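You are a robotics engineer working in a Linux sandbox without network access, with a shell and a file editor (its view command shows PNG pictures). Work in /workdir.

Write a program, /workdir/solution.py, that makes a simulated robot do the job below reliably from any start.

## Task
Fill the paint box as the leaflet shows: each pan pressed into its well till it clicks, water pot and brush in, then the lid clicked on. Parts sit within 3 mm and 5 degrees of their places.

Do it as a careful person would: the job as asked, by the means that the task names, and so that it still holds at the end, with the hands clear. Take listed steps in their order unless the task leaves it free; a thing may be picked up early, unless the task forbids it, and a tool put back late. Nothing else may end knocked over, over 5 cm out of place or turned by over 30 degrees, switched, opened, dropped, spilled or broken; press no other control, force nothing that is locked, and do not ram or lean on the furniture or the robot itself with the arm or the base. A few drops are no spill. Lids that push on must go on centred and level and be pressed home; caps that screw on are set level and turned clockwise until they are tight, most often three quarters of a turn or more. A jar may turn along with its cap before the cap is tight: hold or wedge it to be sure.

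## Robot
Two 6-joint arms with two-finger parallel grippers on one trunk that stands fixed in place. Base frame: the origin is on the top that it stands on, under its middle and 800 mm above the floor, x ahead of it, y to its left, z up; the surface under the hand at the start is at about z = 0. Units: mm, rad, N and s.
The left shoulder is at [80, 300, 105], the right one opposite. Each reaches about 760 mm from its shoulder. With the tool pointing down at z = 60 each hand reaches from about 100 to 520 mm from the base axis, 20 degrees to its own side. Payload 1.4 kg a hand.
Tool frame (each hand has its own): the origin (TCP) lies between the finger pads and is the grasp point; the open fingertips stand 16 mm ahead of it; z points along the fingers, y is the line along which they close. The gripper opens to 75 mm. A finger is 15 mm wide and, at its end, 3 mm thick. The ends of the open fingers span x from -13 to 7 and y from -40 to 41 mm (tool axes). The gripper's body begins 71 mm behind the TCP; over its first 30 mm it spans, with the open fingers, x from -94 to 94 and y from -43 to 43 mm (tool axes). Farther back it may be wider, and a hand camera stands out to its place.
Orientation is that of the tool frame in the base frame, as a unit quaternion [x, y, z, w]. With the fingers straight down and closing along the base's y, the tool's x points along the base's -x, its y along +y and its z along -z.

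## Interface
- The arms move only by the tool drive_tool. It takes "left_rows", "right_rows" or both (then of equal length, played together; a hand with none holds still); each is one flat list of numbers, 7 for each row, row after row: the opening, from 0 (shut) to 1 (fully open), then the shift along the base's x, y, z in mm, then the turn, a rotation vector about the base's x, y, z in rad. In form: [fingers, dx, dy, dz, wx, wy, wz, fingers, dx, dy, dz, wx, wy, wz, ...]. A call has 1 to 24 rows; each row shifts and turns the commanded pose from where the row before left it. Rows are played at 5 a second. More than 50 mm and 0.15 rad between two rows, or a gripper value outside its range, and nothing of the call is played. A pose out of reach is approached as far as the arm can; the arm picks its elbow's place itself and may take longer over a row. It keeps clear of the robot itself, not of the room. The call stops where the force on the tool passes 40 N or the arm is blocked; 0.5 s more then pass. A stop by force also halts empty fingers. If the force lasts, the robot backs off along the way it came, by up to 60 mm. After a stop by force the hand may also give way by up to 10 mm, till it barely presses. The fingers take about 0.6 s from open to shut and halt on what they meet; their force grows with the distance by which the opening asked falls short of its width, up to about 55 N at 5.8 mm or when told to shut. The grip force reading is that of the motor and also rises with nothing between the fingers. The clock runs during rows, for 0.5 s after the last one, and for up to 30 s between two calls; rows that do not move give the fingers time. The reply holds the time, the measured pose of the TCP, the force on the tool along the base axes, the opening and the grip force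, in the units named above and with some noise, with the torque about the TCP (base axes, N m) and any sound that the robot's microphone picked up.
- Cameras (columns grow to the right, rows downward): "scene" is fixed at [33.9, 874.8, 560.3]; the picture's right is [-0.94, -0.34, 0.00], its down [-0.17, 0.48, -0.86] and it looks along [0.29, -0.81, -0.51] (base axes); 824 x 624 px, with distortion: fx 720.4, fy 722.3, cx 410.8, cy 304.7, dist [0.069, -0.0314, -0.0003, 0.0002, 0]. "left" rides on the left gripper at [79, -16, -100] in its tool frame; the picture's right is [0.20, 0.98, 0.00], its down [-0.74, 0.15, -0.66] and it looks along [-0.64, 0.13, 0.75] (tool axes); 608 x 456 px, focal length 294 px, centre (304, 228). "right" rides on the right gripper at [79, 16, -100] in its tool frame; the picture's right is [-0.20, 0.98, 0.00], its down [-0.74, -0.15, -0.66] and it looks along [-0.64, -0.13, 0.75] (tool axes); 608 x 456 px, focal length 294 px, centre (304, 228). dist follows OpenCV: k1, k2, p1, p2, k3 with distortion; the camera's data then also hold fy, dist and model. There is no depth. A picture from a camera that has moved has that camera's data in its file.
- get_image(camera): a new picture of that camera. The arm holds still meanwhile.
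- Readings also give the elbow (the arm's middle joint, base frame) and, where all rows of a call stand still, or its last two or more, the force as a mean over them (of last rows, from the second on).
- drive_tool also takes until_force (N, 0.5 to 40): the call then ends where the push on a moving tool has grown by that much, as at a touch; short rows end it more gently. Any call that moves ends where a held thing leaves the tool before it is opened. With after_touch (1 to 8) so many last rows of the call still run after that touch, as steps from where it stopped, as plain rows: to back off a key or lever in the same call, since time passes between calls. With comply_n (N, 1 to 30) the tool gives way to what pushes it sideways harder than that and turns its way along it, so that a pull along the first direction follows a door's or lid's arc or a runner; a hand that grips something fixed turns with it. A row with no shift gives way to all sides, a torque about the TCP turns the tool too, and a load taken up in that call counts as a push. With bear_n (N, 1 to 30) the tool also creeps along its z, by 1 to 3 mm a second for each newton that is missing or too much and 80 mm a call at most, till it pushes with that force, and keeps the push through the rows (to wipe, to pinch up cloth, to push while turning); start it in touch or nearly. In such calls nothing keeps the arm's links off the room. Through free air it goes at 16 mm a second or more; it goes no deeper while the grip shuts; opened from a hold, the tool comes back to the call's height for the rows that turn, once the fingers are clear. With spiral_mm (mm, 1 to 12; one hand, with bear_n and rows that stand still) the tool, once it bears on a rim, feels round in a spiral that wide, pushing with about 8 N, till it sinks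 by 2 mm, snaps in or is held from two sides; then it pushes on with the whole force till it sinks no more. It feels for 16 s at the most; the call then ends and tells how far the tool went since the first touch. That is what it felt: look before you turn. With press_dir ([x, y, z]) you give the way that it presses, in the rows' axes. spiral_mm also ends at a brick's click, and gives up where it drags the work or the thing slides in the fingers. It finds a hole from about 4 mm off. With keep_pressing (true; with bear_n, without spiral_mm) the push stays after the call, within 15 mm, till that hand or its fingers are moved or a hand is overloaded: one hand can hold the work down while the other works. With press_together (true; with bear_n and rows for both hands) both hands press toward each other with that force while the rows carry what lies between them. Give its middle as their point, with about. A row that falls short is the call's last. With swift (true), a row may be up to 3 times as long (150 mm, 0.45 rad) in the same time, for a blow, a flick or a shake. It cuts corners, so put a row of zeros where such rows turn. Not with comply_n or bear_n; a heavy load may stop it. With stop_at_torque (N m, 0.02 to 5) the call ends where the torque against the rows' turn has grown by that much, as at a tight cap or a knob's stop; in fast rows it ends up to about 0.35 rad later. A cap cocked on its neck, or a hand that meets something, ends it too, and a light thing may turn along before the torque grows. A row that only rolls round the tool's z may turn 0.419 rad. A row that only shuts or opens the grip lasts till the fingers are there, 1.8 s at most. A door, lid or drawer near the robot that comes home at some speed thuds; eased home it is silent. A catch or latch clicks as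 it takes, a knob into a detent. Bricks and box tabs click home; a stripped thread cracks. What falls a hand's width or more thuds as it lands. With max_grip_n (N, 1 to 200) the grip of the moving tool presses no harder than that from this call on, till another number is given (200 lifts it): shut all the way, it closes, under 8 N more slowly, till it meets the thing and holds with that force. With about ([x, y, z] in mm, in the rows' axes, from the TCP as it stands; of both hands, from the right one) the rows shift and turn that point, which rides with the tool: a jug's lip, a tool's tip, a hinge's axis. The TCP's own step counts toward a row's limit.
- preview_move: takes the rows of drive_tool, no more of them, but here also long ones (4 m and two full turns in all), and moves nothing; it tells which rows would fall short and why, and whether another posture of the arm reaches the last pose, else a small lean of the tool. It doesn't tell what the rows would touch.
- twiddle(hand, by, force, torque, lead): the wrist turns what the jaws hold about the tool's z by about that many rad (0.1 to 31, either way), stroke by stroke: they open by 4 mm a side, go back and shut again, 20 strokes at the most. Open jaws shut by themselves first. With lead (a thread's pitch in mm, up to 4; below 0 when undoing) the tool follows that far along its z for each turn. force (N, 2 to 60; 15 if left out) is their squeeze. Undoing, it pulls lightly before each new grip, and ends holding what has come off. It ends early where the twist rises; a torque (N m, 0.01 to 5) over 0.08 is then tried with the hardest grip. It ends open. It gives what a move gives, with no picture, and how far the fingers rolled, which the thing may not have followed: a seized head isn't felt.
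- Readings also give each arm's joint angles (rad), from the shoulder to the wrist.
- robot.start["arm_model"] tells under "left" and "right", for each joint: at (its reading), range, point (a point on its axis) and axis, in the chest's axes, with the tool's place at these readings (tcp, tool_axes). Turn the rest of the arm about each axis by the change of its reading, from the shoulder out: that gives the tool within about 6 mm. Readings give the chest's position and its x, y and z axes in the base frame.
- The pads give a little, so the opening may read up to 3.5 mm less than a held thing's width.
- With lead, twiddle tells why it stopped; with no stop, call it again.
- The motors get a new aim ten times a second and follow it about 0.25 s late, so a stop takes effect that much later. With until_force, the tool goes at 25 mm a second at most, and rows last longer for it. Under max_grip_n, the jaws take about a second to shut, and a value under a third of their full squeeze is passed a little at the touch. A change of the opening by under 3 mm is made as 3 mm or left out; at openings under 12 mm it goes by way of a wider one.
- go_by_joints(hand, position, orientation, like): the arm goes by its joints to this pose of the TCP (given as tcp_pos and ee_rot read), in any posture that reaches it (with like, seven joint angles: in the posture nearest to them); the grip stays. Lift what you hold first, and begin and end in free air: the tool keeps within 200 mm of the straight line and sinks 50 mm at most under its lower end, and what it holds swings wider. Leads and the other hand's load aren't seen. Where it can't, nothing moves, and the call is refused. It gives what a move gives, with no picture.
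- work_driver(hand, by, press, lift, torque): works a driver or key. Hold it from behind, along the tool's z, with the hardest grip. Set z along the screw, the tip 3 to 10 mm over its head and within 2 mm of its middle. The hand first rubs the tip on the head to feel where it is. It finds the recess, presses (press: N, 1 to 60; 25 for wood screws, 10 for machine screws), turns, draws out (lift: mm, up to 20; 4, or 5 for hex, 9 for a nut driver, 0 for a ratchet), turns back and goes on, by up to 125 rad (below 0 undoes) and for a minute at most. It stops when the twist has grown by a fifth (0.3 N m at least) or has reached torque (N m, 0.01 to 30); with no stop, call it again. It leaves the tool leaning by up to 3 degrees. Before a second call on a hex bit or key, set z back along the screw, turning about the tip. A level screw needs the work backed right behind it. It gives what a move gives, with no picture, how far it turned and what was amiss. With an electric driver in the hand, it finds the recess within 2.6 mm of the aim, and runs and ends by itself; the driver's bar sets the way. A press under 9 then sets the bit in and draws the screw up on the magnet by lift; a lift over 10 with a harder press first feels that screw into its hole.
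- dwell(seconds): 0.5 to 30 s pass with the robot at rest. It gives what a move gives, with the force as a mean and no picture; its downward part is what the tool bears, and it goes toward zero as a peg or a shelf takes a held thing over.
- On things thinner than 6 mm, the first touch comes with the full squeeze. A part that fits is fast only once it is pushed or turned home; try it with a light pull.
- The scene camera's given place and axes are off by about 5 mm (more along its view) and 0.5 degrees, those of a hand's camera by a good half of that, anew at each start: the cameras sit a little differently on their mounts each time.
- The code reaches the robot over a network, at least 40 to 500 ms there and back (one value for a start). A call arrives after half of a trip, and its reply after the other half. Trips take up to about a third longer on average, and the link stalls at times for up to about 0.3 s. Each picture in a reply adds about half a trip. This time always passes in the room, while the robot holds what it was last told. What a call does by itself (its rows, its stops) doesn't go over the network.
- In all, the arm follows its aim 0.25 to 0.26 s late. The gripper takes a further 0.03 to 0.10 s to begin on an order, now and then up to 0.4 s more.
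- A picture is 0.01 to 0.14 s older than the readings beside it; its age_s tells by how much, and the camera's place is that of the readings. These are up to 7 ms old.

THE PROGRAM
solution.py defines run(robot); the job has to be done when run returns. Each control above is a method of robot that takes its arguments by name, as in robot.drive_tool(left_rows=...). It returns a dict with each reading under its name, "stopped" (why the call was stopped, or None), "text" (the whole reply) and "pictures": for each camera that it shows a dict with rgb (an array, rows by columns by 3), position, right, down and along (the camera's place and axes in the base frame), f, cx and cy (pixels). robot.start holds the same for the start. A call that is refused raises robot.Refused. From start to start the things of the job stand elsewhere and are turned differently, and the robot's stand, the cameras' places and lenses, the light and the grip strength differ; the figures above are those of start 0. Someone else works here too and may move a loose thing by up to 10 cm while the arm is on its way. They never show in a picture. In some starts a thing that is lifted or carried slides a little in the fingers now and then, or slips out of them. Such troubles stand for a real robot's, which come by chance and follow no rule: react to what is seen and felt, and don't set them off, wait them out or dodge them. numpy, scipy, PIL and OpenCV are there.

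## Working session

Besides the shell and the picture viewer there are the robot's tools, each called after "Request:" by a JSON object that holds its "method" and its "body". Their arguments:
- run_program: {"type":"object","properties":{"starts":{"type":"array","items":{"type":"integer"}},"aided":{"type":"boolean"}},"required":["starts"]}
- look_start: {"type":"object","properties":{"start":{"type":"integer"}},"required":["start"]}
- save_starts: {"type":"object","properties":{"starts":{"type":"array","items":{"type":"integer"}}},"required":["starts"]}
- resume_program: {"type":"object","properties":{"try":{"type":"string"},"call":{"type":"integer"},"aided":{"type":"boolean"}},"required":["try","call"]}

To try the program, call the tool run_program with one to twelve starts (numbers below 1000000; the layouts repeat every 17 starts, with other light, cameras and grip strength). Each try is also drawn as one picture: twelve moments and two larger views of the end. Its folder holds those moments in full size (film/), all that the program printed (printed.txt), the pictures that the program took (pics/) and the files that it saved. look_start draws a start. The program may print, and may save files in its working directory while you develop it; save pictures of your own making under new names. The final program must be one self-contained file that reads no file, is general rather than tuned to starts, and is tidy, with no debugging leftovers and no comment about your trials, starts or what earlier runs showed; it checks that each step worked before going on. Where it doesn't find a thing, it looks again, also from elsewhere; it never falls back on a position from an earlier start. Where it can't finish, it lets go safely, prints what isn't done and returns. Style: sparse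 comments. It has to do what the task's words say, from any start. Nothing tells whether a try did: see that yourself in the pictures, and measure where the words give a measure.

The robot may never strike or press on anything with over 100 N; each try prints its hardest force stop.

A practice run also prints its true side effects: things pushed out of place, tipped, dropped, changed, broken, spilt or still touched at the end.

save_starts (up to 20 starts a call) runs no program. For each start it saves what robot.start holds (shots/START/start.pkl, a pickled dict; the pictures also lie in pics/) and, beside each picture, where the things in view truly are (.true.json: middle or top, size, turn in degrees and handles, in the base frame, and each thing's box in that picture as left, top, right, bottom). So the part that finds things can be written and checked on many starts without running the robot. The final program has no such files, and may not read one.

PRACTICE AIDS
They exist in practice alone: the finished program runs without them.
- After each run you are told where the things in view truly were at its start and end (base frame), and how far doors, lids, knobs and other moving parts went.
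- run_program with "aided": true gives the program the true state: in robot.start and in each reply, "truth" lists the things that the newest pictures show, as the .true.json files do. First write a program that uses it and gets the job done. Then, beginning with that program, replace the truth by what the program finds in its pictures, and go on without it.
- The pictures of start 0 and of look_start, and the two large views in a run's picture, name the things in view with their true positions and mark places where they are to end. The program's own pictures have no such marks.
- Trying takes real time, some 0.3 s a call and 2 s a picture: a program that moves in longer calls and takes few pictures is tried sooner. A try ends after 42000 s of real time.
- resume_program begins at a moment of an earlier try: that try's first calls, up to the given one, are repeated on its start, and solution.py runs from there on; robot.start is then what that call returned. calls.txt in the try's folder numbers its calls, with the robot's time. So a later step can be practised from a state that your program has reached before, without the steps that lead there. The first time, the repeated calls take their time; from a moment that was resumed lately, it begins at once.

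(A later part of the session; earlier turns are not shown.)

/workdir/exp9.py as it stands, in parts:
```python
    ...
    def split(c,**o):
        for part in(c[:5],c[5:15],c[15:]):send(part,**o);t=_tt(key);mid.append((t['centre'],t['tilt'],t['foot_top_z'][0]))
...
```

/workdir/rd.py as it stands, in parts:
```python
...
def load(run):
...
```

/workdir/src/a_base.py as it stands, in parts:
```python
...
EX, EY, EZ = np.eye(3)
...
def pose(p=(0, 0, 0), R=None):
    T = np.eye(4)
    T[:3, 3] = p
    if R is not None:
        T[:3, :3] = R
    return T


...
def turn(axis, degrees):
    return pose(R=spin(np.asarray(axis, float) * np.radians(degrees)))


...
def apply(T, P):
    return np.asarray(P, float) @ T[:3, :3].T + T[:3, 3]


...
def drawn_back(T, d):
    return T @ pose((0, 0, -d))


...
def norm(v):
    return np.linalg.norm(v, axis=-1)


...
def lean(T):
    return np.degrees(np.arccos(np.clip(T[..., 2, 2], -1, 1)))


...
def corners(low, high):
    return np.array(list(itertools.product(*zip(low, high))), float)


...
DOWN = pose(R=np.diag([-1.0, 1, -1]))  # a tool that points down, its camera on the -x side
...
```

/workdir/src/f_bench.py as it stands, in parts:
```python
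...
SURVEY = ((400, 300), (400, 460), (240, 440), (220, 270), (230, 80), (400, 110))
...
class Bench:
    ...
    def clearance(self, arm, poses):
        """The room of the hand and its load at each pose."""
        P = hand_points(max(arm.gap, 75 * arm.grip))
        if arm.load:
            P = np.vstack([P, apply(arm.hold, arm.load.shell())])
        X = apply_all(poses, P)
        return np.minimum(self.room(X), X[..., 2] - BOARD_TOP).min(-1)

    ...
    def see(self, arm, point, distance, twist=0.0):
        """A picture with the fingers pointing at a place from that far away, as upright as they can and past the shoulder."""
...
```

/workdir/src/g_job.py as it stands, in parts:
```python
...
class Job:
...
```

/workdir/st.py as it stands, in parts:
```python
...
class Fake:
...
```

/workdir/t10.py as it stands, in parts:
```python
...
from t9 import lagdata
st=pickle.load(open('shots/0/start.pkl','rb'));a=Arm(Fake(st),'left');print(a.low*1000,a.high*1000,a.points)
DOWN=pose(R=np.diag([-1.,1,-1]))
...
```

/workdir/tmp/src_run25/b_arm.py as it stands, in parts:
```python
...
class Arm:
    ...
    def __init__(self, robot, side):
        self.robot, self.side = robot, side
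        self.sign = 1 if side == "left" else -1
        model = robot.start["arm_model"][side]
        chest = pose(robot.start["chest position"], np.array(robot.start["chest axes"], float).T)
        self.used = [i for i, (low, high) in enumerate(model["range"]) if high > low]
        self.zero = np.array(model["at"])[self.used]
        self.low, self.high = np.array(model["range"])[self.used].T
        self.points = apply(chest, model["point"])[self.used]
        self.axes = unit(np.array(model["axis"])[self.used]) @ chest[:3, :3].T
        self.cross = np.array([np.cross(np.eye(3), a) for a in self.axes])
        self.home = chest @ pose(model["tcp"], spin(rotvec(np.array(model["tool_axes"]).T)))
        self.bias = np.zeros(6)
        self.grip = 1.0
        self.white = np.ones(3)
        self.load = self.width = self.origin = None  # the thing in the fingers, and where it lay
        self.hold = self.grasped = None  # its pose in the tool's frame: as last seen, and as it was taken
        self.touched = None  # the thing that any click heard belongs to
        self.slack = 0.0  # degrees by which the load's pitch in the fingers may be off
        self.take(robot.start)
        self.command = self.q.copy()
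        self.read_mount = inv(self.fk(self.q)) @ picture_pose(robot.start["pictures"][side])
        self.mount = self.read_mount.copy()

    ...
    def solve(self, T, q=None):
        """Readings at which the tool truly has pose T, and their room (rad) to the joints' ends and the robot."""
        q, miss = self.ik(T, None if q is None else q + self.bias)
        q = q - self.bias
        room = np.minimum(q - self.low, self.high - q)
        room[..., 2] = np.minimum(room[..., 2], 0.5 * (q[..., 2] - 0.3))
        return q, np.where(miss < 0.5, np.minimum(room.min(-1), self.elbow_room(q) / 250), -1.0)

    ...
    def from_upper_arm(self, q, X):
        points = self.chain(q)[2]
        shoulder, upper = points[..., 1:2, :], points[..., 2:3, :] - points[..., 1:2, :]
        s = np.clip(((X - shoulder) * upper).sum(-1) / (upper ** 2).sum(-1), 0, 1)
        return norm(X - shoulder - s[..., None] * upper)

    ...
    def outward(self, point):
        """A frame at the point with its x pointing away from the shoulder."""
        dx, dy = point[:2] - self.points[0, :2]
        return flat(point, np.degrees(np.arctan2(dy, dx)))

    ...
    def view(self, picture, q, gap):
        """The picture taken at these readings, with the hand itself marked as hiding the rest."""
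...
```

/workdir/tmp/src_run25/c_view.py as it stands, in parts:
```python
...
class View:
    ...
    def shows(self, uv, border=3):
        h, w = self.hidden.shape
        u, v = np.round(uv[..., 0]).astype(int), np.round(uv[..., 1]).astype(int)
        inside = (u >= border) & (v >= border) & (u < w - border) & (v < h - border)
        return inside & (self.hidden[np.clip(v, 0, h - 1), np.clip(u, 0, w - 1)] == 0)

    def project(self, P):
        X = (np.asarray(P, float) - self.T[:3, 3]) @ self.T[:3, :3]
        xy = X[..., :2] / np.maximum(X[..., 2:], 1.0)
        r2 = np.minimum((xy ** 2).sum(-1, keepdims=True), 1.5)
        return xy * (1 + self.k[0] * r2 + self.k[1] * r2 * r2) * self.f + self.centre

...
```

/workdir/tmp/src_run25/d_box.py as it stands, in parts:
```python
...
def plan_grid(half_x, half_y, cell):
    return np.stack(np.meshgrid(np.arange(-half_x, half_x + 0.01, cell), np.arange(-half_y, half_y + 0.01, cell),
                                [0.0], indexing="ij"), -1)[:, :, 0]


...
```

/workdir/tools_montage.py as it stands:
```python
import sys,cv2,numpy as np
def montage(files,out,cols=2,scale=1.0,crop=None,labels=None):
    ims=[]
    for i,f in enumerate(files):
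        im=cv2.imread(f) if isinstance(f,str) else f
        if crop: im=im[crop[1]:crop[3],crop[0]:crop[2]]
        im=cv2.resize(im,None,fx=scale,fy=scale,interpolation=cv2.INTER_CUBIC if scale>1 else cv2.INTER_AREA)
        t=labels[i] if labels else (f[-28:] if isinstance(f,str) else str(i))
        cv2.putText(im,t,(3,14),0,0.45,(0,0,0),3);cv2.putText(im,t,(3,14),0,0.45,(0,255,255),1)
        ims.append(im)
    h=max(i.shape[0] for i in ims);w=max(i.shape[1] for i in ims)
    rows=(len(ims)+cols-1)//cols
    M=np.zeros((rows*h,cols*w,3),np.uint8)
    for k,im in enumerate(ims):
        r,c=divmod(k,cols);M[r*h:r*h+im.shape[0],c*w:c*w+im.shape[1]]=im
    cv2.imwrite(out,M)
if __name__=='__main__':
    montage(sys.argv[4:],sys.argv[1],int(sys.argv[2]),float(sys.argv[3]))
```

```bash
cd /workdir && ls runs | tail -12; cat t59.py | head -40; ls shots | head -30; cat ed.py; cat tr2.sh; ls runs/028*/ | head -20
```

```text
026_start115
026_start145
027_start102
027_start104
027_start105
027_start111
028_start111
028_start128
028_start162
028_start43
028_start60
028_start94
"""collects left-arm configurations near self-collision: stops and free ones"""
from st import *
import re
stops=[];free=[];arm=None
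for run in sorted(glob.glob('runs/0[12][0-9]_*')):
    try:f=open(run+'/log.pkl','rb')
    except FileNotFoundError:continue
    while True:
        try:n,k,r=pickle.load(f)
        except Exception:break
        if n=='start':
            if 'arm_model' in r and arm is None:arm=Arm(Fake(r),'left')
            continue
        if n!='drive_tool' or 'left_rows' not in k or 'left_joint angles' not in r:continue
        q=np.array(r['left_joint angles'])[arm.used]
        m=re.search(r"would meet[^)]*",r['text'])
        if m:stops.append((run[5:],q,r['left_tcp_pos'],m[0][11:]))
        elif arm.elbow_room(q)<14:free.append((run[5:],q,r['left_tcp_pos']))
pickle.dump((stops,free),open('tmp/selfcol.pkl','wb'))
np.set_printoptions(precision=2)
def parts(q):
    X=apply_all(arm.fk(q),[(70,-20,-130),(0,45,-60),(0,-45,-60),(-110,40,-70),(-110,-40,-70)]);return (arm.from_upper_arm(q,X)-70)[:3].round(),(norm(X[:,:2])-64).min().round()
last=None
for r,q,p,m in stops:
    if last is None or abs(q-last).max()>.03:print('STOP',r,q,p,parts(q),m[:50])
    last=q
for r,q,p in sorted(free,key=lambda x:arm.elbow_room(x[1]))[:22]:print('free',r,q,p,parts(q))
print(arm.low,arm.high,arm.points)
0
1
10
100
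101
102
103
104
105
106
107
108
109
11
110
111
112
113
114
115
116
117
118
119
12
120
121
122
123
124
def sub(f,*pairs):
    f='/workdir/src/'+{'a':'a_base','b':'b_arm','c':'c_view','d':'d_box','e':'e_things','f':'f_bench','g':'g_job'}[f]+'.py'
    s=open(f).read()
    for a,b in pairs:
        assert a in s,(f,a)
        s=s.replace(a,b)
    open(f,'w').write(s)
def between(f,a,b,new):
    f='/workdir/src/'+{'a':'a_base','b':'b_arm','c':'c_view','d':'d_box','e':'e_things','f':'f_bench','g':'g_job'}[f]+'.py'
    s=open(f).read();i=s.index(a);j=s.index(b,i+1) if b else len(s)
    open(f,'w').write(s[:i]+new+s[j:])
#!/bin/bash
# tr2.sh RUN_START : only the unusual
for r in "$@"; do echo "== $r"; grep -e "!!" -e "entered False" -e "> recover" -e "> set_aside" -e "pop" -e "thud" -e "FINISH.*False clicked" -e "refound" -e "survey" -e "misfit None" -e "end cpu" -e CUT -e Error /workdir/runs/$r/trace.txt | tail -n +3 | cut -c1-150; done
runs/028_start111/:
calls.txt
film
film.png
log.pkl
pics
printed.txt
solution.py
trace.txt

runs/028_start128/:
calls.txt
film
film.png
log.pkl
pics
printed.txt
solution.py
trace.txt
```

```bash
cd /workdir && cat > t62.py <<'EOF'
"""survey coverage and feasibility of see()"""
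from st import *
import matplotlib;matplotlib.use('Agg')
st=pickle.load(open('shots/43/start.pkl','rb')) if glob.glob('shots/43/start.pkl') else pickle.load(open('shots/0/start.pkl','rb'))
j=Job(Fake(st));b=j.bench;a=b.arms[0]
pic=st['pictures']['left']
def fake_travel(arm,goal):arm.q=arm.solve(goal)[0];arm.goal=goal
b.travel=fake_travel
a.look=lambda:a.view(pic,a.q,75.)
G=apply(pose((350,300,12)),plan_grid(330,400,10))
def cover(pts):
    C=np.zeros(G.shape[:2])
    for x,y in pts:
        try:v=b.see(a,(x,y,10),130)
        except Trouble as e:print(x,y,e);continue
        d=norm(G-v.eye);ok=v.shows(v.project(G),12)&((G-v.eye)@v.T[:3,2]>30)
        C=np.maximum(C,ok*np.interp(d,(200,350,351),(1,.4,0)))
        print(x,y,'tool',a.goal[:3,3],round(180-lean(a.goal)),'eye',v.eye)
    return C
sets=eval(sys.argv[1]) if len(sys.argv)>1 else [SURVEY]
ims=[]
for s in sets:
    C=cover(s);print()
    im=cv2.resize((C[::-1,::-1]*255).astype(np.uint8),None,fx=7,fy=7,interpolation=cv2.INTER_NEAREST);im=cv2.cvtColor(im,cv2.COLOR_GRAY2BGR)
    px=lambda x,y:(int((G[...,1].max()-y)/10*7+3),int((G[...,0].max()-x)/10*7+3))
    for x in range(100,700,100):cv2.line(im,px(x,700),px(x,-100),(0,120,0));cv2.putText(im,str(x),px(x,690),0,.4,(0,0,255))
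    for y in range(0,700,100):cv2.line(im,px(0,y),px(700,y),(0,120,0));cv2.putText(im,str(y),px(660,y),0,.4,(0,0,255))
    cv2.circle(im,px(*a.points[0,:2]),30,(255,0,0),2)
    ims.append(im)
cv2.imwrite('tmp/v.png',np.hstack(ims))
print(a.points)
EOF
sed -i '/matplotlib/d' t62.py; python t62.py "[SURVEY, SURVEY+((150,190),(150,400)), ((400, 300), (400, 460), (240, 470), (130,400),(200, 300),(130,190), (220, 60), (400, 110))]"
```

```text
400 300 tool [400. 300. 140.] 0 eye [321.1 284.1 239.2]
400 460 tool [387.7 454.2 139.3] 6 eye [314.1 402.  229.7]
240 440 tool [240. 440. 140.] 0 eye [187.5 379.  239.2]
220 270 tool [220. 270. 140.] 0 eye [139.5 268.9 239.2]
230 80 tool [230.  80. 140.] 0 eye [169.2 132.7 239.2]
400 110 tool [388.1 116.6 139.3] 6 eye [302.8 146.1 229.7]

400 300 tool [400. 300. 140.] 0 eye [321.1 284.1 239.2]
400 460 tool [387.7 454.2 139.3] 6 eye [314.1 402.  229.7]
240 440 tool [240. 440. 140.] 0 eye [187.5 379.  239.2]
220 270 tool [220. 270. 140.] 0 eye [139.5 268.9 239.2]
230 80 tool [230.  80. 140.] 0 eye [169.2 132.7 239.2]
400 110 tool [388.1 116.6 139.3] 6 eye [302.8 146.1 229.7]
150 190 tool [150. 190. 140.] 0 eye [ 87.8 241.  239.2]
150 400 tool [150. 400. 140.] 0 eye [109.1 330.7 239.2]

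400 300 tool [400. 300. 140.] 0 eye [321.1 284.1 239.2]
400 460 tool [387.7 454.2 139.3] 6 eye [314.1 402.  229.7]
240 470 tool [240. 470. 140.] 0 eye [193.6 404.3 239.2]
130 400 tool [130. 400. 140.] 0 eye [ 97.8 326.2 239.2]
200 300 tool [200. 300. 140.] 0 eye [121.1 284.1 239.2]
130 190 tool [130. 190. 140.] 0 eye [ 74.3 248.1 239.2]
220 60 tool [220.  60. 140.] 0 eye [163.  116.8 239.2]
400 110 tool [388.1 116.6 139.3] 6 eye [302.8 146.1 229.7]

[[ 60.1 300.1  64. ]
 [ 80.1 299.9 104.9]
 [192.3 298.7 343.9]
 [444.3 296.1 354.1]
 [482.9 295.7 279.6]
 [443.  295.8 244.8]]
```

View /workdir/tmp/v.png

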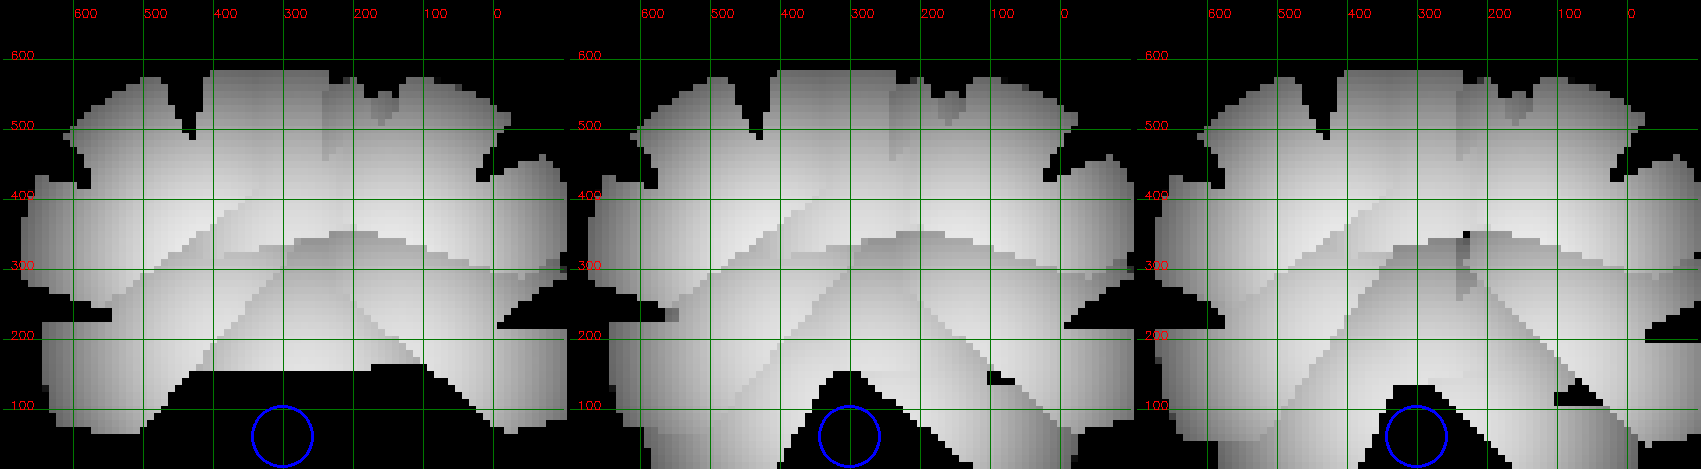

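```bash
cd /workdir && sed -i 's/for x,y in pts:/for x,y,*tw in pts:/; s/b.see(a,(x,y,10),130)/b.see(a,(x,y,10),130,*tw)/' t62.py && python t62.py "[SURVEY+((150,330,60),(150,270,-60)), SURVEY+((150,330,-60),(150,270,60)), SURVEY+((140,230,-50),(140,370,50))]" | grep -v "^400\|^2[234]0"
```

```text
150 330 tool [178.8 339.6 149.2] 6 eye [168.8 255.9 245.2]
150 270 tool [178.8 260.4 149.2] 6 eye [137.9 337.7 242.3]

150 330 tool [178.8 339.6 149.2] 6 eye [ 99.7 376.9 242.3]
150 270 tool [178.8 260.4 149.2] 6 eye [120.6 199.4 245.2]

140 230 tool [173.8 200.3 150. ] 0 eye [159.6 279.5 249.2]
140 370 tool [173.9 399.6 150. ] 0 eye [191.4 321.1 249.2]

[[ 60.1 300.1  64. ]
 [ 80.1 299.9 104.9]
 [192.3 298.7 343.9]
 [444.3 296.1 354.1]
 [482.9 295.7 279.6]
 [443.  295.8 244.8]]
```

View /workdir/tmp/v.png

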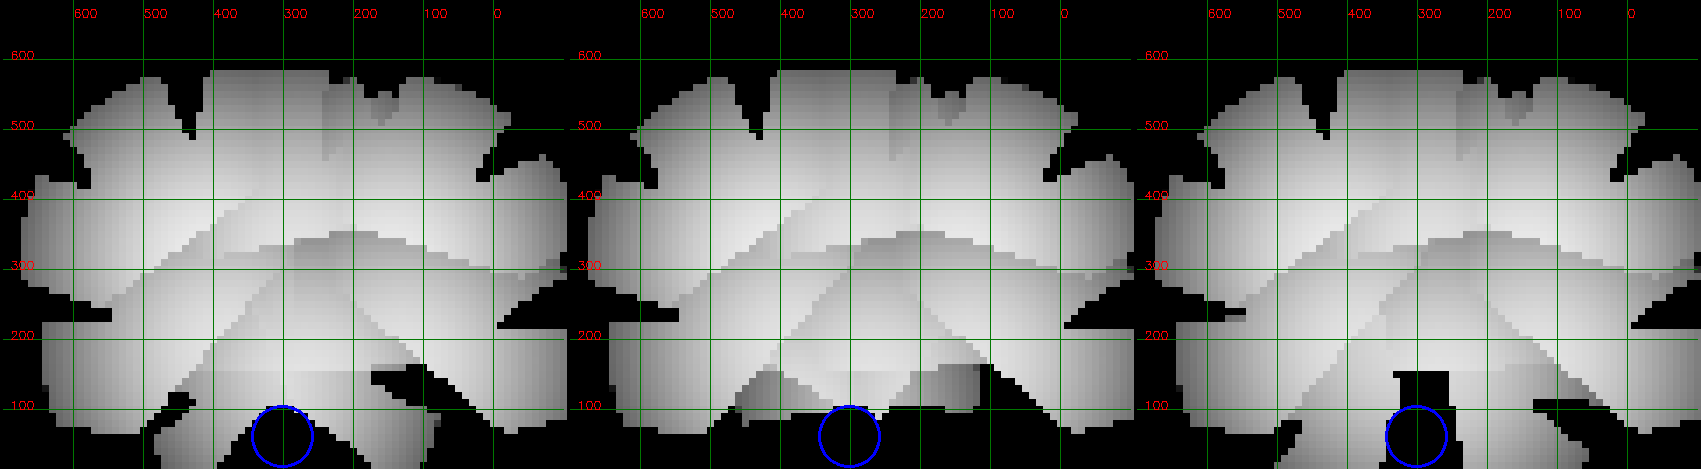

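```bash
cd /workdir && cat > t63.py <<'EOF'
"""feasibility of close looks and of grasps near the base"""
from st import *
st=pickle.load(open('shots/0/start.pkl','rb'))
j=Job(Fake(st));b=j.bench;a=b.arms[0]
pic=st['pictures']['left']
def fake_travel(arm,goal):arm.q=arm.solve(goal)[0];arm.goal=goal
b.travel=fake_travel
a.look=lambda:a.view(pic,a.q,75.)
ys=range(420,170,-20)
print('    ',*[f'{y:7d}' for y in ys])
for x in range(190,80,-10):
    row=[]
    for y in ys:
        if norm(np.array([x-60,y-300.]))<55:row.append('   ....');continue
        try:
            v=b.see(a,(x,y,18),55);p=np.array([x,y,18.]);row.append(f'{norm(v.eye-p):5.0f}'+('  ' if v.shows(v.project(corners(p-12,p+12)),8).all() else ' h'))
        except Trouble:row.append('      X')
    print(f'{x:4d}',*row)
EOF
python t63.py; grep -n "" runs/028_start162/trace.txt | sed -n 12,80p | cut -c1-190
```

```text
         420     400     380     360     340     320     300     280     260     240     220     200     180
 190   174     174     174     174     174     174     174     174     174     174     174     174     174  
 180   174     174     174     174     174     174     174     174     174     174     174     174     174  
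 170   174     174     174     174     174     174     174     174     174     174     174     174     174  
 160   174     174     174     174     174     174     174     174     174     174     174     174     174  
 150   174     174     174     174     174     174     174     174     174     174     174     174     174  
 140   174     174     174     174     174     174     174     174     174     174     174     174     174  
 130   174     174     174     174     174     196     196     196     174     174     174     174     174  
 120   174     174     174     174     196     196 h   187 h   196     196     174     174     174     174  
 110   174     174     174     174     196 h    ....    ....    ....   196 h   174     174     174     174  
 100   174     174     174     196     187 h    ....    ....    ....   187 h   196     174     174     174  
  90   174     174     174     196      ....    ....    ....    ....    ....   196 h   174     174     174  
12:[42 101s]   red pan [304.8 324.6   4. ] h145 l0 [0.81] true [309.0, 307.0, 8.0] h142.0 l0
13:[42 101s]   pink pan [272.4 214.1  18.2] h50 l0 [0.71, 0.93] true [273.0, 202.0, 17.0] h47.0 l0
14:[42 101s]   purple pan [150.3  92.8  12.8] h79 l22 [0.85] true [146.0, 88.0, 14.0] h76.0 l22
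15:[42 101s]   blue pan [428.1 163.1   8.4] h-3 l36 [0.36, 0.89] true [426.0, 145.0, 12.0] h-6.0 l35
16:[42 101s]   green pan [424.7 220.    7.3] h97 l24 [0.93] true [424.0, 201.0, 14.0] h94.0 l24
17:[42 101s]   brown pan [367.4 348.5   7.9] h9 l0 [0.3, 0.22, 0.63] true [376.0, 329.0, 8.0] h9.0 l0
18:[42 101s]   water pot [223.3 115.5  17.3] h3 l0 [0.78] true [220.0, 103.0, 23.0] h-90.0 l0
19:[42 101s]   brush [371.  -38.4  22.3] h2 l0 [0.85] true [360.0, -50.0, 23.0] h56.0 l90
20:[42 101s]   lid [ 302.6 -228.7   28. ] h87 l0 [0.42, 0.68, 0.3, 0.26, 0.33] true [281.0, -242.0, 37.0] h174.0 l0
21:[46 131s]   notice []
22:[48 137s]   notice [('[ 293.3 -214.5   10.5] h0 l0', 0.33, 16)]
23:[50 145s]   notice [('[ 290.2 -240.5    6.8] h118 l35', 0.28, 23)]
24:[52 152s]   notice []
25:[54 159s]   notice [('[ 301.5 -220.7   27. ] h145 l24', 0.29, 24)]
26:[69 201s] survey left
27:[84 245s] survey right
28:[87 261s]   notice []
29:[89 268s]   notice [('[ 307.5 -239.    13.5] h78 l0', 0.3, 18)]
30:[91 273s]   notice []
31:[94 284s]   notice [('[ 298.1 -249.1   15.1] h16 l21', 0.34, 22)]
32:[96 290s]   notice []
33:[98 297s]   notice [('[ 298.  -219.9   30. ] h164 l0', 0.32, 21)]
34:[113 337s] survey left
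35:[127 378s] survey right
36:[132 399s]   notice []
37:[132 399s]   !! find the orange pan was not found
38:[132 399s]  > recover
39:[138 414s]   notice [('[ 307.3 -237.2   16.2] h80 l0', 0.27, 19)]
40:[140 421s]   notice [('[ 295.4 -219.6   11. ] h1 l14', 0.28, 22)]
41:[142 428s]   notice [('[ 293.2 -248.    16.6] h-5 l21', 0.3, 23)]
42:[144 435s]   notice [('[ 309.6 -210.2   19.3] h165 l0', 0.24, 19)]
43:[146 440s]   notice [('[ 299.8 -219.5   25.6] h3 l32', 0.28, 25)]
44:[159 477s] survey left
45:[174 523s] survey right
46:[181 549s]   notice [('[119.7 356.1  15.5] h-75 l90', 0.88, 55)]
47:[197 593s] survey left
48:[211 632s] survey right
49:[214 645s]   notice [('[ 301.  -247.3   25.6] h20 l28', 0.35, 24)]
50:[214 645s]   !! find the orange pan was not found
51:[214 645s]  > recover
52:[216 650s] CUT OFF
53:[216 650s] end cpu 95 pics 85
```

```bash
cd /workdir && cat > t64.py <<'EOF'
"""replays a run and prints the leads of one thing after each notice"""
import sys,glob,pickle,os,numpy as np
run=glob.glob('/workdir/runs/'+sys.argv[1]+'*')[0];name=sys.argv[2];first,last=map(int,sys.argv[3:5])
class Stop(BaseException):pass
class Replay:
    class Refused(Exception):pass
    def __init__(s):s.f=open(run+'/log.pkl','rb');s.start=pickle.load(s.f)[2];s.n=0
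    def __getattr__(s,name):
        def call(**k):
            try:n,kk,r=pickle.load(s.f)
            except EOFError:raise Stop
            s.n+=1
            if n!=name:print('diverged at',s.n);raise Stop
            if s.n>last:raise Stop
            return r
        return call
os.chdir('/workdir/tmp');ns={};exec(compile(open(run+'/solution.py').read(),'sol','exec'),ns)
R=Replay();B=ns['Bench'];no=B.notice;se=B.see
def n2(b,v,w=None):
    no(b,v,w)
    if R.n>=first:
        t=[t for t in b.things if t.name.startswith(name)][0]
        print(R.n,'eye',v.eye,[(s.T[:3,3].round().tolist(),round(s.mark,2),'new'*(s.eye is v.eye),float(ns['map_value'](b.depths,s.T[:3,3]))) for s in t.leads if s.T[1,3]>0],ns['_tr'](t))
def s2(b,a,p,d,tw=0):
    if R.n>=first:print('  see',a.side,np.round(p),d,round(tw))
    return se(b,a,p,d,tw)
B.notice=n2;B.see=s2
try:ns['run'](R,False)
except Stop:pass
EOF
python t64.py 028_start162 orange 144 214 | cut -c1-230
```

```text
orange pan: the orange pan was not found
144 eye [ 241.4 -307.   171. ] [([575.0, 337.0, 18.0], 0.3, '', 100.0), ([584.0, 119.0, 15.0], 0.24, '', 115.0), ([583.0, 250.0, 15.0], 0.22, '', 110.0)] true [130.0, 346.0, 11.0] h-11.0 l90
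  see right [ 310. -210.   19.] 55.0 60
146 eye [ 277.1 -282.5  172.9] [([575.0, 337.0, 18.0], 0.3, '', 100.0), ([584.0, 119.0, 15.0], 0.24, '', 115.0), ([583.0, 250.0, 15.0], 0.22, '', 110.0)] true [130.0, 346.0, 11.0] h-11.0 l90
  see left [372. 314.  10.] 130 -19
  see left [407. 432.  10.] 130 -8
  see left [253. 411.  10.] 130 56
  see left [235. 271.  10.] 130 7
  see left [256.  54.  10.] 130 -29
  see left [420.  84.  10.] 130 -31
159 eye [294.9 317.9 234. ] [([575.0, 337.0, 18.0], 0.3, '', 100.0), ([584.0, 119.0, 15.0], 0.24, '', 115.0), ([583.0, 250.0, 15.0], 0.22, '', 110.0)] true [130.0, 346.0, 11.0] h-11.0 l90
159 eye [310.  393.1 225.4] [([575.0, 337.0, 18.0], 0.3, '', 100.0), ([584.0, 119.0, 15.0], 0.24, '', 115.0), ([583.0, 250.0, 15.0], 0.22, '', 110.0)] true [130.0, 346.0, 11.0] h-11.0 l90
159 eye [262.9 332.4 236.3] [([120.0, 352.0, 13.0], 0.75, 'new', 0.0)] true [130.0, 346.0, 11.0] h-11.0 l90
159 eye [158.5 258.4 238.1] [([120.0, 352.0, 13.0], 0.75, '', 0.0)] true [130.0, 346.0, 11.0] h-11.0 l90
159 eye [227.4 128.3 235.9] [([120.0, 352.0, 13.0], 0.75, '', 0.0)] true [130.0, 346.0, 11.0] h-11.0 l90
159 eye [350.9 160.7 226. ] [([596.0, 132.0, 11.0], 0.29, 'new', 120.0), ([571.0, 5.0, 15.0], 0.29, 'new', 100.0), ([120.0, 352.0, 13.0], 0.75, '', 0.0)] true [130.0, 346.0, 11.0] h-11.0 l90
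  see right [ 423. -284.   10.] 130 55
  see right [ 377. -447.   10.] 130 -16
  see right [ 245. -443.   10.] 130 6
  see right [ 239. -274.   10.] 130 11
  see right [217. -75.  10.] 130 42
  see right [ 419. -118.   10.] 130 -43
174 eye [ 343.2 -337.5  233.8] [([596.0, 132.0, 11.0], 0.29, '', 120.0), ([571.0, 5.0, 15.0], 0.29, '', 100.0), ([120.0, 352.0, 13.0], 0.75, '', 0.0)] true [130.0, 346.0, 11.0] h-11.0 l90
174 eye [ 309.  -375.3  230.1] [([596.0, 132.0, 11.0], 0.29, '', 120.0), ([571.0, 5.0, 15.0], 0.29, '', 100.0), ([120.0, 352.0, 13.0], 0.75, '', 0.0)] true [130.0, 346.0, 11.0] h-11.0 l90
174 eye [ 187.9 -387.7  239.9] [([596.0, 132.0, 11.0], 0.29, '', 120.0), ([571.0, 5.0, 15.0], 0.29, '', 100.0), ([120.0, 352.0, 13.0], 0.75, '', 0.0)] true [130.0, 346.0, 11.0] h-11.0 l90
174 eye [ 157.2 -282.2  239.9] [([596.0, 132.0, 11.0], 0.29, '', 120.0), ([571.0, 5.0, 15.0], 0.29, '', 100.0), ([120.0, 352.0, 13.0], 0.75, '', 0.0)] true [130.0, 346.0, 11.0] h-11.0 l90
174 eye [ 209.  -150.7  241.1] [([596.0, 132.0, 11.0], 0.29, '', 120.0), ([571.0, 5.0, 15.0], 0.29, '', 100.0), ([120.0, 352.0, 13.0], 0.75, '', 0.0)] true [130.0, 346.0, 11.0] h-11.0 l90
174 eye [327.5 -93.4 236.2] [([596.0, 132.0, 11.0], 0.29, '', 120.0), ([571.0, 5.0, 15.0], 0.29, '', 100.0), ([120.0, 352.0, 13.0], 0.75, '', 0.0)] true [130.0, 346.0, 11.0] h-11.0 l90
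  see left [120. 352.  13.] 55.0 -60
  see left [120. 352.  13.] 55.0 0
  see left [120. 352.  13.] 55.0 60
  see left [120. 352.  13.] 115.0 -60
181 eye [ 80.  387.  231.4] [([120.0, 356.0, 15.0], 0.88, 'new', 0.0)] true [130.0, 346.0, 11.0] h-11.0 l90
  see left [120. 356.  15.] 55.0 0
  see left [120. 356.  15.] 55.0 60
  see left [394. 325.  10.] 130 53
  see left [373. 479.  10.] 130 -45
  see left [235. 460.  10.] 130 44
  see left [191. 262.  10.] 130 -53
  see left [205.  89.  10.] 130 -14
  see left [386. 122.  10.] 130 -8
197 eye [363.1 246.3 233.8] [([560.0, 227.0, 17.0], 0.32, 'new', 88.60022573334675), ([120.0, 356.0, 15.0], 0.88, '', 0.0)] true [130.0, 346.0, 11.0] h-11.0 l90
197 eye [291.2 481.7 232.4] [([560.0, 227.0, 17.0], 0.32, '', 88.60022573334675), ([120.0, 356.0, 15.0], 0.88, '', 0.0)] true [130.0, 346.0, 11.0] h-11.0 l90
197 eye [246.2 381.  233.5] [([560.0, 227.0, 17.0], 0.32, '', 88.60022573334675), ([120.0, 356.0, 15.0], 0.88, '', 0.0)] true [130.0, 346.0, 11.0] h-11.0 l90
197 eye [143.7 325.6 233. ] [([560.0, 227.0, 17.0], 0.32, '', 88.60022573334675), ([120.0, 356.0, 15.0], 0.88, '', 0.0)] true [130.0, 346.0, 11.0] h-11.0 l90
197 eye [160.  151.4 228.5] [([560.0, 227.0, 17.0], 0.32, '', 88.60022573334675), ([120.0, 356.0, 15.0], 0.88, '', 0.0)] true [130.0, 346.0, 11.0] h-11.0 l90
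197 eye [293.2 169.8 221.1] [([560.0, 227.0, 17.0], 0.32, '', 85.91420138719792), ([120.0, 356.0, 15.0], 0.88, '', 0.0)] true [130.0, 346.0, 11.0] h-11.0 l90
  see right [ 399. -329.   10.] 130 46
  see right [ 417. -449.   10.] 130 37
  see right [ 226. -462.   10.] 130 20
  see right [ 243. -271.   10.] 130 55
  see right [ 221. -110.   10.] 130 51
  see right [389. -91.  10.] 130 30
211 eye [ 306.4 -362.2  230.6] [([560.0, 227.0, 17.0], 0.32, '', 85.91420138719792), ([120.0, 356.0, 15.0], 0.88, '', 0.0)] true [130.0, 346.0, 11.0] h-11.0 l90
211 eye [ 316.6 -447.2  235.7] [([560.0, 227.0, 17.0], 0.32, '', 85.91420138719792), ([120.0, 356.0, 15.0], 0.88, '', 0.0)] true [130.0, 346.0, 11.0] h-11.0 l90
211 eye [ 162.6 -416.7  241.2] [([560.0, 227.0, 17.0], 0.32, '', 85.91420138719792), ([120.0, 356.0, 15.0], 0.88, '', 0.0)] true [130.0, 346.0, 11.0] h-11.0 l90
211 eye [ 193.2 -330.9  241.1] [([560.0, 227.0, 17.0], 0.32, '', 85.91420138719792), ([120.0, 356.0, 15.0], 0.88, '', 0.0)] true [130.0, 346.0, 11.0] h-11.0 l90
211 eye [ 219.5 -186.4  238.5] [([560.0, 227.0, 17.0], 0.32, '', 85.91420138719792), ([120.0, 356.0, 15.0], 0.88, '', 0.0)] true [130.0, 346.0, 11.0] h-11.0 l90
211 eye [ 316.2 -165.8  230.1] [([560.0, 227.0, 17.0], 0.32, '', 88.60022573334675), ([120.0, 356.0, 15.0], 0.88, '', 0.0)] true [130.0, 346.0, 11.0] h-11.0 l90
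  see right [ 287. -215.   14.] 55.0 -60
214 eye [ 239.3 -151.2  195.2] [([560.0, 227.0, 17.0], 0.32, '', 88.60022573334675), ([120.0, 356.0, 15.0], 0.88, '', 0.0)] true [130.0, 346.0, 11.0] h-11.0 l90
orange pan: the orange pan was not found
```

```bash
cd /workdir && cat > t65.py <<'EOF'
exec(open('t64.py').read().split("R=Replay()")[0])
R=Replay();B=ns['Bench'];se=B.see
globals().update({k:v for k,v in ns.items() if k not in('run','R','B','name')})
def s2(b,arm,point,distance,twist=0):
    if R.n>=first:
        F = arm.outward(np.asarray(point, float))
        K=[(beyond,more,mt,a) for beyond, more in ((0, 0), (0, 25), (45, 10), (0, 60), (80, 30)) for mt in (0, 50, -50, 95, -95) for a in sorted(range(-24, 49, 6), key=abs)]
        options = np.array([drawn_back(F @ pose(beyond * EX) @ turn(EY, -a) @ turn(EZ, twist + mt) @ DOWN, distance + more) for beyond,more,mt,a in K])
        q, room = arm.solve(options)
        sight = np.linspace(F[:3, 3], (options @ arm.mount)[:, :3, 3], 8, axis=1)
        G=np.array([room / 0.04, b.clearance(arm, options) / 15, (arm.from_upper_arm(q, sight).min(1) - 45) / 20])
        print(point,twist,arm.bias*1000,arm.points[0])
        for i in np.argsort(-G.min(0))[:4]:print('  ',K[i],G[:,i].round(2))
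        for i in np.argsort(-G[[0,2]].min(0))[:3]:print('  no-room',K[i],G[:,i].round(2))
        import cv2;cv2.imwrite('/workdir/tmp/v.png',cv2.resize(np.clip(b.hills*2,0,255).astype(np.uint8)[::-1,::-1],None,fx=4,fy=4,interpolation=0))
    return se(b,arm,point,distance,twist)
B.see=s2
try:ns['run'](R,False)
except Stop:pass
EOF
python t65.py 028_start162 orange 174 176 | cut -c1-230
```

```text
orange pan: the orange pan was not found
[120.  352.2  13.3] -60 [-35.6  11.8  -2.3  24.8  19.3 -23. ] [ 60.  300.   64.1]
   (80, 30, -50, -12) [3.5 4.3 3. ]
   (45, 10, -50, -12) [3.  3.  2.9]
   (80, 30, -50, -6) [4.7 4.6 2.9]
   (80, 30, -50, 0) [4.4 4.2 2.7]
  no-room (45, 10, -50, -18) [3.5 2.6 3. ]
  no-room (80, 30, -50, -12) [3.5 4.3 3. ]
  no-room (45, 10, -50, -12) [3.  3.  2.9]
[120.  352.2  13.3] 0 [-35.6  11.8  -2.3  24.8  19.3 -23. ] [ 60.  300.   64.1]
   (80, 30, 95, -12) [3.9 4.3 3. ]
   (45, 10, 95, -12) [3.  3.  2.9]
   (80, 30, 95, -6) [5.2 4.6 2.9]
   (80, 30, -95, -12) [3.9 4.3 2.9]
  no-room (45, 10, 95, -18) [4.1 2.6 3. ]
  no-room (80, 30, 95, -12) [3.9 4.3 3. ]
  no-room (45, 10, 95, -24) [3.  2.2 3.1]
```

```bash
cd /workdir && cat > t66.py <<'EOF'
import sys,glob,pickle
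run=glob.glob('/workdir/runs/'+sys.argv[1]+'*')[0];a,b=map(int,sys.argv[2:4]);f=open(run+'/log.pkl','rb')
for i in range(b+1):
    n,k,r=pickle.load(f)
    if i>=a:print(i,n,[(x,len(v)//7) for x,v in k.items() if 'rows' in x],r['stopped'],r['left_tcp_pos'],r['left_joint angles'],'\n    ',[l for l in r['text'].split('\n') if not l.startswith(('left_','right_','chest','time'))][:3])
EOF
python t66.py 028_start162 174 184 | cut -c1-420
```

```text
Traceback (most recent call last):
  File "/workdir/t66.py", line 5, in <module>
    if i>=a:print(i,n,[(x,len(v)//7) for x,v in k.items() if 'rows' in x],r['stopped'],r['left_tcp_pos'],r['left_joint angles'],'\n    ',[l for l in r['text'].split('\n') if not l.startswith(('left_','right_','chest','time'))][:3])
                                                                                       ~^^^^^^^^^^^^^^^^
KeyError: 'left_tcp_pos'
```

```bash
cd /workdir && sed -i "s/r\['left_tcp_pos'\],r\['left_joint angles'\]/r.get('left_tcp_pos'),r.get('left_joint angles')/; s/r\['stopped'\]/r.get('stopped')/" t66.py && python t66.py 028_start162 174 184 | cut -c1-520
```

```text
174 get_image [] None None None 
     ['taken']
175 drive_tool [('right_rows', 17)] None [289.6, 410.9, 152.6] [-0.504, -0.096, 0.0, 1.794, 1.225, 1.447, -0.157] 
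     ["right joints allow a turn about the tool's z of: [2.443, -1.92]"]
176 drive_tool [('left_rows', 19)] None [147.8, 366.4, 68.2] [-0.801, -0.211, 0.0, 2.309, 1.295, 1.59, 0.475] 
     ["left hand out of reach, approached as far as the arm can: row 14 (row 14: the arm would meet the robot's body; short by 6.0 mm and 0.035 rad)", "left joints allow a turn about the tool's z of: [0.524, -0.349]"]
177 drive_tool [('left_rows', 10)] None [146.8, 366.6, 68.1] [-0.813, -0.206, 0.0, 2.311, 1.3, 1.597, 0.515] 
     ["left hand out of reach, approached as far as the arm can: row 3 (row 3: the arm would meet the robot's body; short by 2.0 mm and 0.07 rad)", "left joints allow a turn about the tool's z of: [0.524, -0.349]"]
178 drive_tool [('left_rows', 24)] None [137.3, 362.3, 140.9] [-0.97, -0.555, 0.0, 2.159, 1.518, 1.539, 0.559] 
     ["left hand out of reach, approached as far as the arm can: row 7 (row 7: the arm would meet the robot's body; short by 1.0 mm and 0.105 rad)", "left joints allow a turn about the tool's z of: [1.745, 0.0]"]
179 drive_tool [('left_rows', 24)] None [162.1, 370.6, 132.7] [-0.394, -0.456, 0.0, 2.142, 1.452, 1.557, -0.702] 
     ["left joints allow a turn about the tool's z of: [1.047, -2.967]"]
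180 drive_tool [('left_rows', 5)] None [162.9, 371.8, 133.0] [-0.389, -0.454, 0.0, 2.14, 1.45, 1.562, -0.712] 
     ["left joints allow a turn about the tool's z of: [1.047, -2.967]"]
181 get_image [] None None None 
     ['taken']
182 drive_tool [('left_rows', 24)] None [144.9, 364.7, 69.4] [-0.833, -0.133, 0.0, 2.285, 1.346, 1.604, 0.595] 
     ["left hand out of reach, approached as far as the arm can: row 24 (row 24: the arm would meet the robot's body; short by 3.0 mm and 0.052 rad)", "left joints allow a turn about the tool's z of: [2.269, -0.349]"]
183 drive_tool [('left_rows', 10)] None [145.1, 364.8, 69.1] [-0.833, -0.133, 0.0, 2.285, 1.346, 1.604, 0.6] 
     ["left hand out of reach, approached as far as the arm can: row 3 (row 3: the arm would meet the robot's body; short by 5.0 mm and 0.14 rad)", "left joints allow a turn about the tool's z of: [2.269, -0.349]"]
184 drive_tool [('left_rows', 16)] None [396.2, 304.8, 140.9] [-0.124, 0.337, 0.0, 1.368, 1.419, 1.553, 0.876] 
     ["left joints allow a turn about the tool's z of: [3.142, -1.047]"]
```

```bash
cd /workdir && python t59.py 2>&1 | cut -c1-220 | tail -70; cat t60.py
```

```text
STOP 010_start26 [ 0.78 -0.54  2.3   1.34  1.55 -0.3 ] [140.6, 233.7, 102.8] (array([ 1., 53., 24.]), np.float64(133.0)) the robot's body; short by 13.0 mm and 0.035 rad
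STOP 012_start17 [-0.09 -0.38  2.34  1.18  1.57 -0.37] [190.7, 327.0, 71.8] (array([ 5., 73., 33.]), np.float64(271.0)) the robot's body; short by 6.0 mm and 0.0 rad
STOP 014_start9 [ 0.54 -0.59  2.21  1.47  1.55 -0.1 ] [136.7, 254.7, 130.5] (array([ 8., 45., 38.]), np.float64(182.0)) the robot's body; short by 7.0 mm and 0.052 rad
STOP 014_start9 [ 0.63 -0.59  2.23  1.47  1.56 -0.08] [129.5, 251.3, 125.4] (array([ 5., 40., 33.]), np.float64(175.0)) the robot's body; short by 8.0 mm and 0.122 rad
STOP 014_start9 [ 0.58 -0.59  2.21  1.46  1.54 -0.1 ] [137.4, 249.2, 129.3] (array([ 8., 46., 39.]), np.float64(179.0)) the robot's body; short by 6.0 mm and 0.035 rad
STOP 017_start9 [0.36 0.41 2.23 1.41 1.47 0.12] [127.6, 251.1, 48.8] (array([20., 33., 58.]), np.float64(192.0)) the robot's body; short by 4.0 mm and 0.017 rad
STOP 019_start64 [ 0.61 -0.31  2.29  1.17  1.53 -0.11] [175.7, 217.1, 73.1] (array([10., 68., 59.]), np.float64(173.0)) the robot's body; short by 3.0 mm and 0.07 rad
STOP 020_start70 [ 0.08 -0.31  2.3   1.13  1.58 -0.12] [210.6, 295.1, 70.5] (array([11., 76., 62.]), np.float64(254.0)) the robot's body; short by 3.0 mm and 0.07 rad
STOP 024_start115 [ 0.06 -0.23  2.33  1.31  1.48 -0.45] [161.5, 297.3, 67.9] (array([ 3., 55., 19.]), np.float64(242.0)) the robot's body; short by 0.0 mm and 0.087 rad
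STOP 024_start115 [ 0.05 -0.23  2.32  1.3   1.48 -0.42] [163.2, 297.8, 67.9] (array([ 3., 56., 22.]), np.float64(243.0)) the robot's body; short by 1.0 mm and 0.087 rad
STOP 024_start145 [0.31 0.45 2.21 1.44 1.45 0.03] [130.0, 254.6, 52.5] (array([16., 37., 55.]), np.float64(201.0)) the robot's body; short by 5.0 mm and 0.017 rad
STOP 024_start145 [0.31 0.4  2.24 1.38 1.45 0.04] [130.1, 254.3, 43.7] (array([14., 37., 56.]), np.float64(200.0)) the robot's body; short by 4.0 mm and 0.017 rad
STOP 025_start102 [-0.24 -0.07  2.3   1.14  1.57 -0.05] [189.1, 334.2, 41.2] (array([11., 69., 62.]), np.float64(282.0)) the robot's body; short by 5.0 mm and 0.0 rad
STOP 025_start102 [-0.43  0.19  2.3   1.26  1.59 -0.04] [143.5, 343.9, 33.1] (array([ 5., 52., 46.]), np.float64(305.0)) the robot's body; short by 9.0 mm and 0.035 rad
STOP 026_start111 [0.3  0.06 2.35 1.22 1.45 0.04] [142.1, 251.9, 36.1] (array([ 4., 33., 51.]), np.float64(198.0)) the robot's body; short by 7.0 mm and 0.017 rad
STOP 027_start111 [0.28 0.09 2.33 1.23 1.44 0.  ] [144.7, 252.1, 36.7] (array([ 5., 37., 52.]), np.float64(202.0)) the robot's body; short by 4.0 mm and 0.0 rad
STOP 027_start111 [ 0.41 -0.17  2.46  1.16  1.52  0.19] [133.0, 250.0, 34.4] (array([ 0., 13., 40.]), np.float64(182.0)) the robot's body; short by 3.0 mm and 0.0 rad
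STOP 027_start111 [0.29 0.09 2.35 1.22 1.44 0.03] [141.7, 251.1, 33.9] (array([ 5., 35., 52.]), np.float64(199.0)) the robot's body; short by 3.0 mm and 0.017 rad
STOP 028_start162 [-0.8  -0.21  2.31  1.29  1.59  0.47] [147.8, 366.4, 68.2] (array([43., 21., 67.]), np.float64(296.0)) the robot's body; short by 6.0 mm and 0.035 rad
STOP 028_start162 [-0.81 -0.21  2.31  1.3   1.6   0.52] [146.8, 366.6, 68.1] (array([46., 18., 68.]), np.float64(298.0)) the robot's body; short by 2.0 mm and 0.07 rad
STOP 028_start162 [-0.97 -0.56  2.16  1.52  1.54  0.56] [137.3, 362.3, 140.9] (array([64., 23., 79.]), np.float64(264.0)) the robot's body; short by 1.0 mm and 0.105 rad
STOP 028_start162 [-0.83 -0.13  2.29  1.35  1.6   0.59] [144.9, 364.7, 69.4] (array([56., 17., 72.]), np.float64(312.0)) the robot's body; short by 3.0 mm and 0.052 rad
STOP 028_start43 [ 0.71 -0.17  2.27  1.41  1.48 -0.86] [149.2, 245.9, 77.2] (array([43., 75., 10.]), np.float64(118.0)) the robot's body; short by 9.0 mm and 0.0 rad
free 027_start111 [ 0.43 -0.18  2.49  1.12  1.54  0.23] [129.9, 250.2, 26.7] (array([-0., 10., 40.]), np.float64(179.0))
free 027_start111 [ 0.44 -0.2   2.49  1.12  1.53  0.23] [132.0, 248.6, 28.1] (array([-0., 10., 41.]), np.float64(179.0))
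free 027_start111 [ 0.43 -0.2   2.49  1.12  1.53  0.23] [131.8, 248.8, 28.2] (array([-0., 10., 41.]), np.float64(179.0))
free 012_start30 [-0.13 -0.48  2.41  1.27  1.54  0.3 ] [154.0, 294.5, 71.7] (array([13.,  3., 40.]), np.float64(209.0))
free 025_start111 [0.38 0.03 2.43 1.16 1.5  0.17] [127.0, 252.0, 24.3] (array([ 3., 19., 46.]), np.float64(184.0))
free 025_start111 [0.39 0.04 2.43 1.16 1.5  0.17] [125.3, 252.9, 23.0] (array([ 3., 18., 46.]), np.float64(184.0))
free 024_start145 [0.38 0.09 2.41 1.17 1.5  0.14] [126.4, 253.8, 22.4] (array([ 3., 23., 47.]), np.float64(186.0))
free 025_start111 [0.38 0.03 2.43 1.16 1.5  0.17] [126.4, 252.1, 24.1] (array([ 3., 18., 46.]), np.float64(184.0))
free 027_start111 [ 0.41 -0.19  2.43  1.19  1.52  0.19] [136.8, 248.6, 41.8] (array([ 4., 14., 42.]), np.float64(183.0))
free 027_start111 [ 0.41 -0.21  2.41  1.24  1.52  0.19] [131.2, 251.1, 51.0] (array([ 4., 10., 38.]), np.float64(182.0))
free 024_start145 [0.38 0.08 2.41 1.17 1.49 0.15] [127.5, 252.2, 22.5] (array([ 4., 23., 48.]), np.float64(185.0))
free 024_start145 [0.38 0.08 2.41 1.16 1.49 0.15] [127.8, 251.9, 22.2] (array([ 4., 23., 48.]), np.float64(185.0))
free 014_start9 [ 0.63 -0.59  2.23  1.47  1.56 -0.08] [129.5, 251.4, 125.3] (array([ 5., 40., 33.]), np.float64(175.0))
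free 027_start111 [0.28 0.09 2.33 1.23 1.44 0.  ] [144.6, 252.2, 37.2] (array([ 5., 37., 52.]), np.float64(202.0))
free 027_start111 [0.28 0.08 2.34 1.23 1.44 0.01] [145.3, 251.9, 36.5] (array([ 5., 37., 53.]), np.float64(202.0))
free 014_start9 [ 0.61 -0.57  2.23  1.48  1.56 -0.07] [129.2, 253.9, 125.0] (array([ 5., 39., 33.]), np.float64(178.0))
free 025_start102 [-0.42  0.12  2.27  1.33  1.59 -0.04] [143.7, 342.9, 52.8] (array([ 5., 49., 42.]), np.float64(303.0))
free 025_start102 [-0.42  0.13  2.27  1.33  1.59 -0.04] [142.5, 342.1, 50.7] (array([ 5., 48., 42.]), np.float64(303.0))
free 025_start102 [-0.43  0.12  2.27  1.33  1.59 -0.04] [143.0, 343.1, 52.1] (array([ 5., 48., 42.]), np.float64(303.0))
free 025_start102 [-0.42  0.14  2.27  1.33  1.59 -0.04] [142.6, 342.5, 50.6] (array([ 5., 49., 42.]), np.float64(303.0))
free 025_start102 [-0.43  0.14  2.27  1.33  1.59 -0.04] [142.7, 343.7, 50.8] (array([ 5., 49., 42.]), np.float64(304.0))
free 025_start102 [-0.43  0.13  2.27  1.33  1.59 -0.04] [142.8, 342.8, 51.8] (array([ 6., 48., 42.]), np.float64(303.0))
[-2.58 -1.54  0.03 -1.54  0.03 -2.06] [3.02 2.06 3.05 1.54 3.11 2.06] [[ 59.9 300.1  64.1]
 [ 79.9 299.9 105. ]
 [191.9 298.9 344.1]
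 [444.  296.6 353.4]
 [482.6 296.3 278.9]
 [442.6 296.3 244.1]]
from st import *
st,S=states('027_start111')
np.set_printoptions(precision=3)
for n in (82,86,88,96,104,110):
    j,b,a,v=restore(st,S[n]);th=b.named['orange pan'];T=S[n]['where'].get('orange pan')
    if T is None:continue
    take=Planner(b,th).rate([T],14,30,tilt=50,least=-0.04)[0,0]
    for g in np.flatnonzero(np.isfinite(take)):
        o=pose(T[:3,3])@turns(EZ,(-21,-14,-7,0,7,14,21))@pose(R=T[:3,:3])@th.grasps[g]
        q,r=a.solve(o)
        print(n,T[:3,3].round(),g,round(180-lean(T@th.grasps[g])),round(take[g],1),r*250,'roll',q[3,5].round(2))
st,S=states('027_start104');ims=[]
for n in (145,177,210):
    j,b,a,v=restore(st,S[n]);th=b.named['pink pan'];T=S[n]['where']['pink pan']
    s=th.fit(v,T,Prior(T,(4,4,1.5),2.8),shaded=True)
    print(n,fT(T),fT(s.T),s.mark,s.edges,th.painted(v,s.T),len(th.cover(v,s.T)[2]),th.cover(v,s.T)[:2])
    ims.append(zoom(v,T[:3,3],70,3,th,s.T))
cv2.imwrite('tmp/m.png',np.hstack(ims))
```

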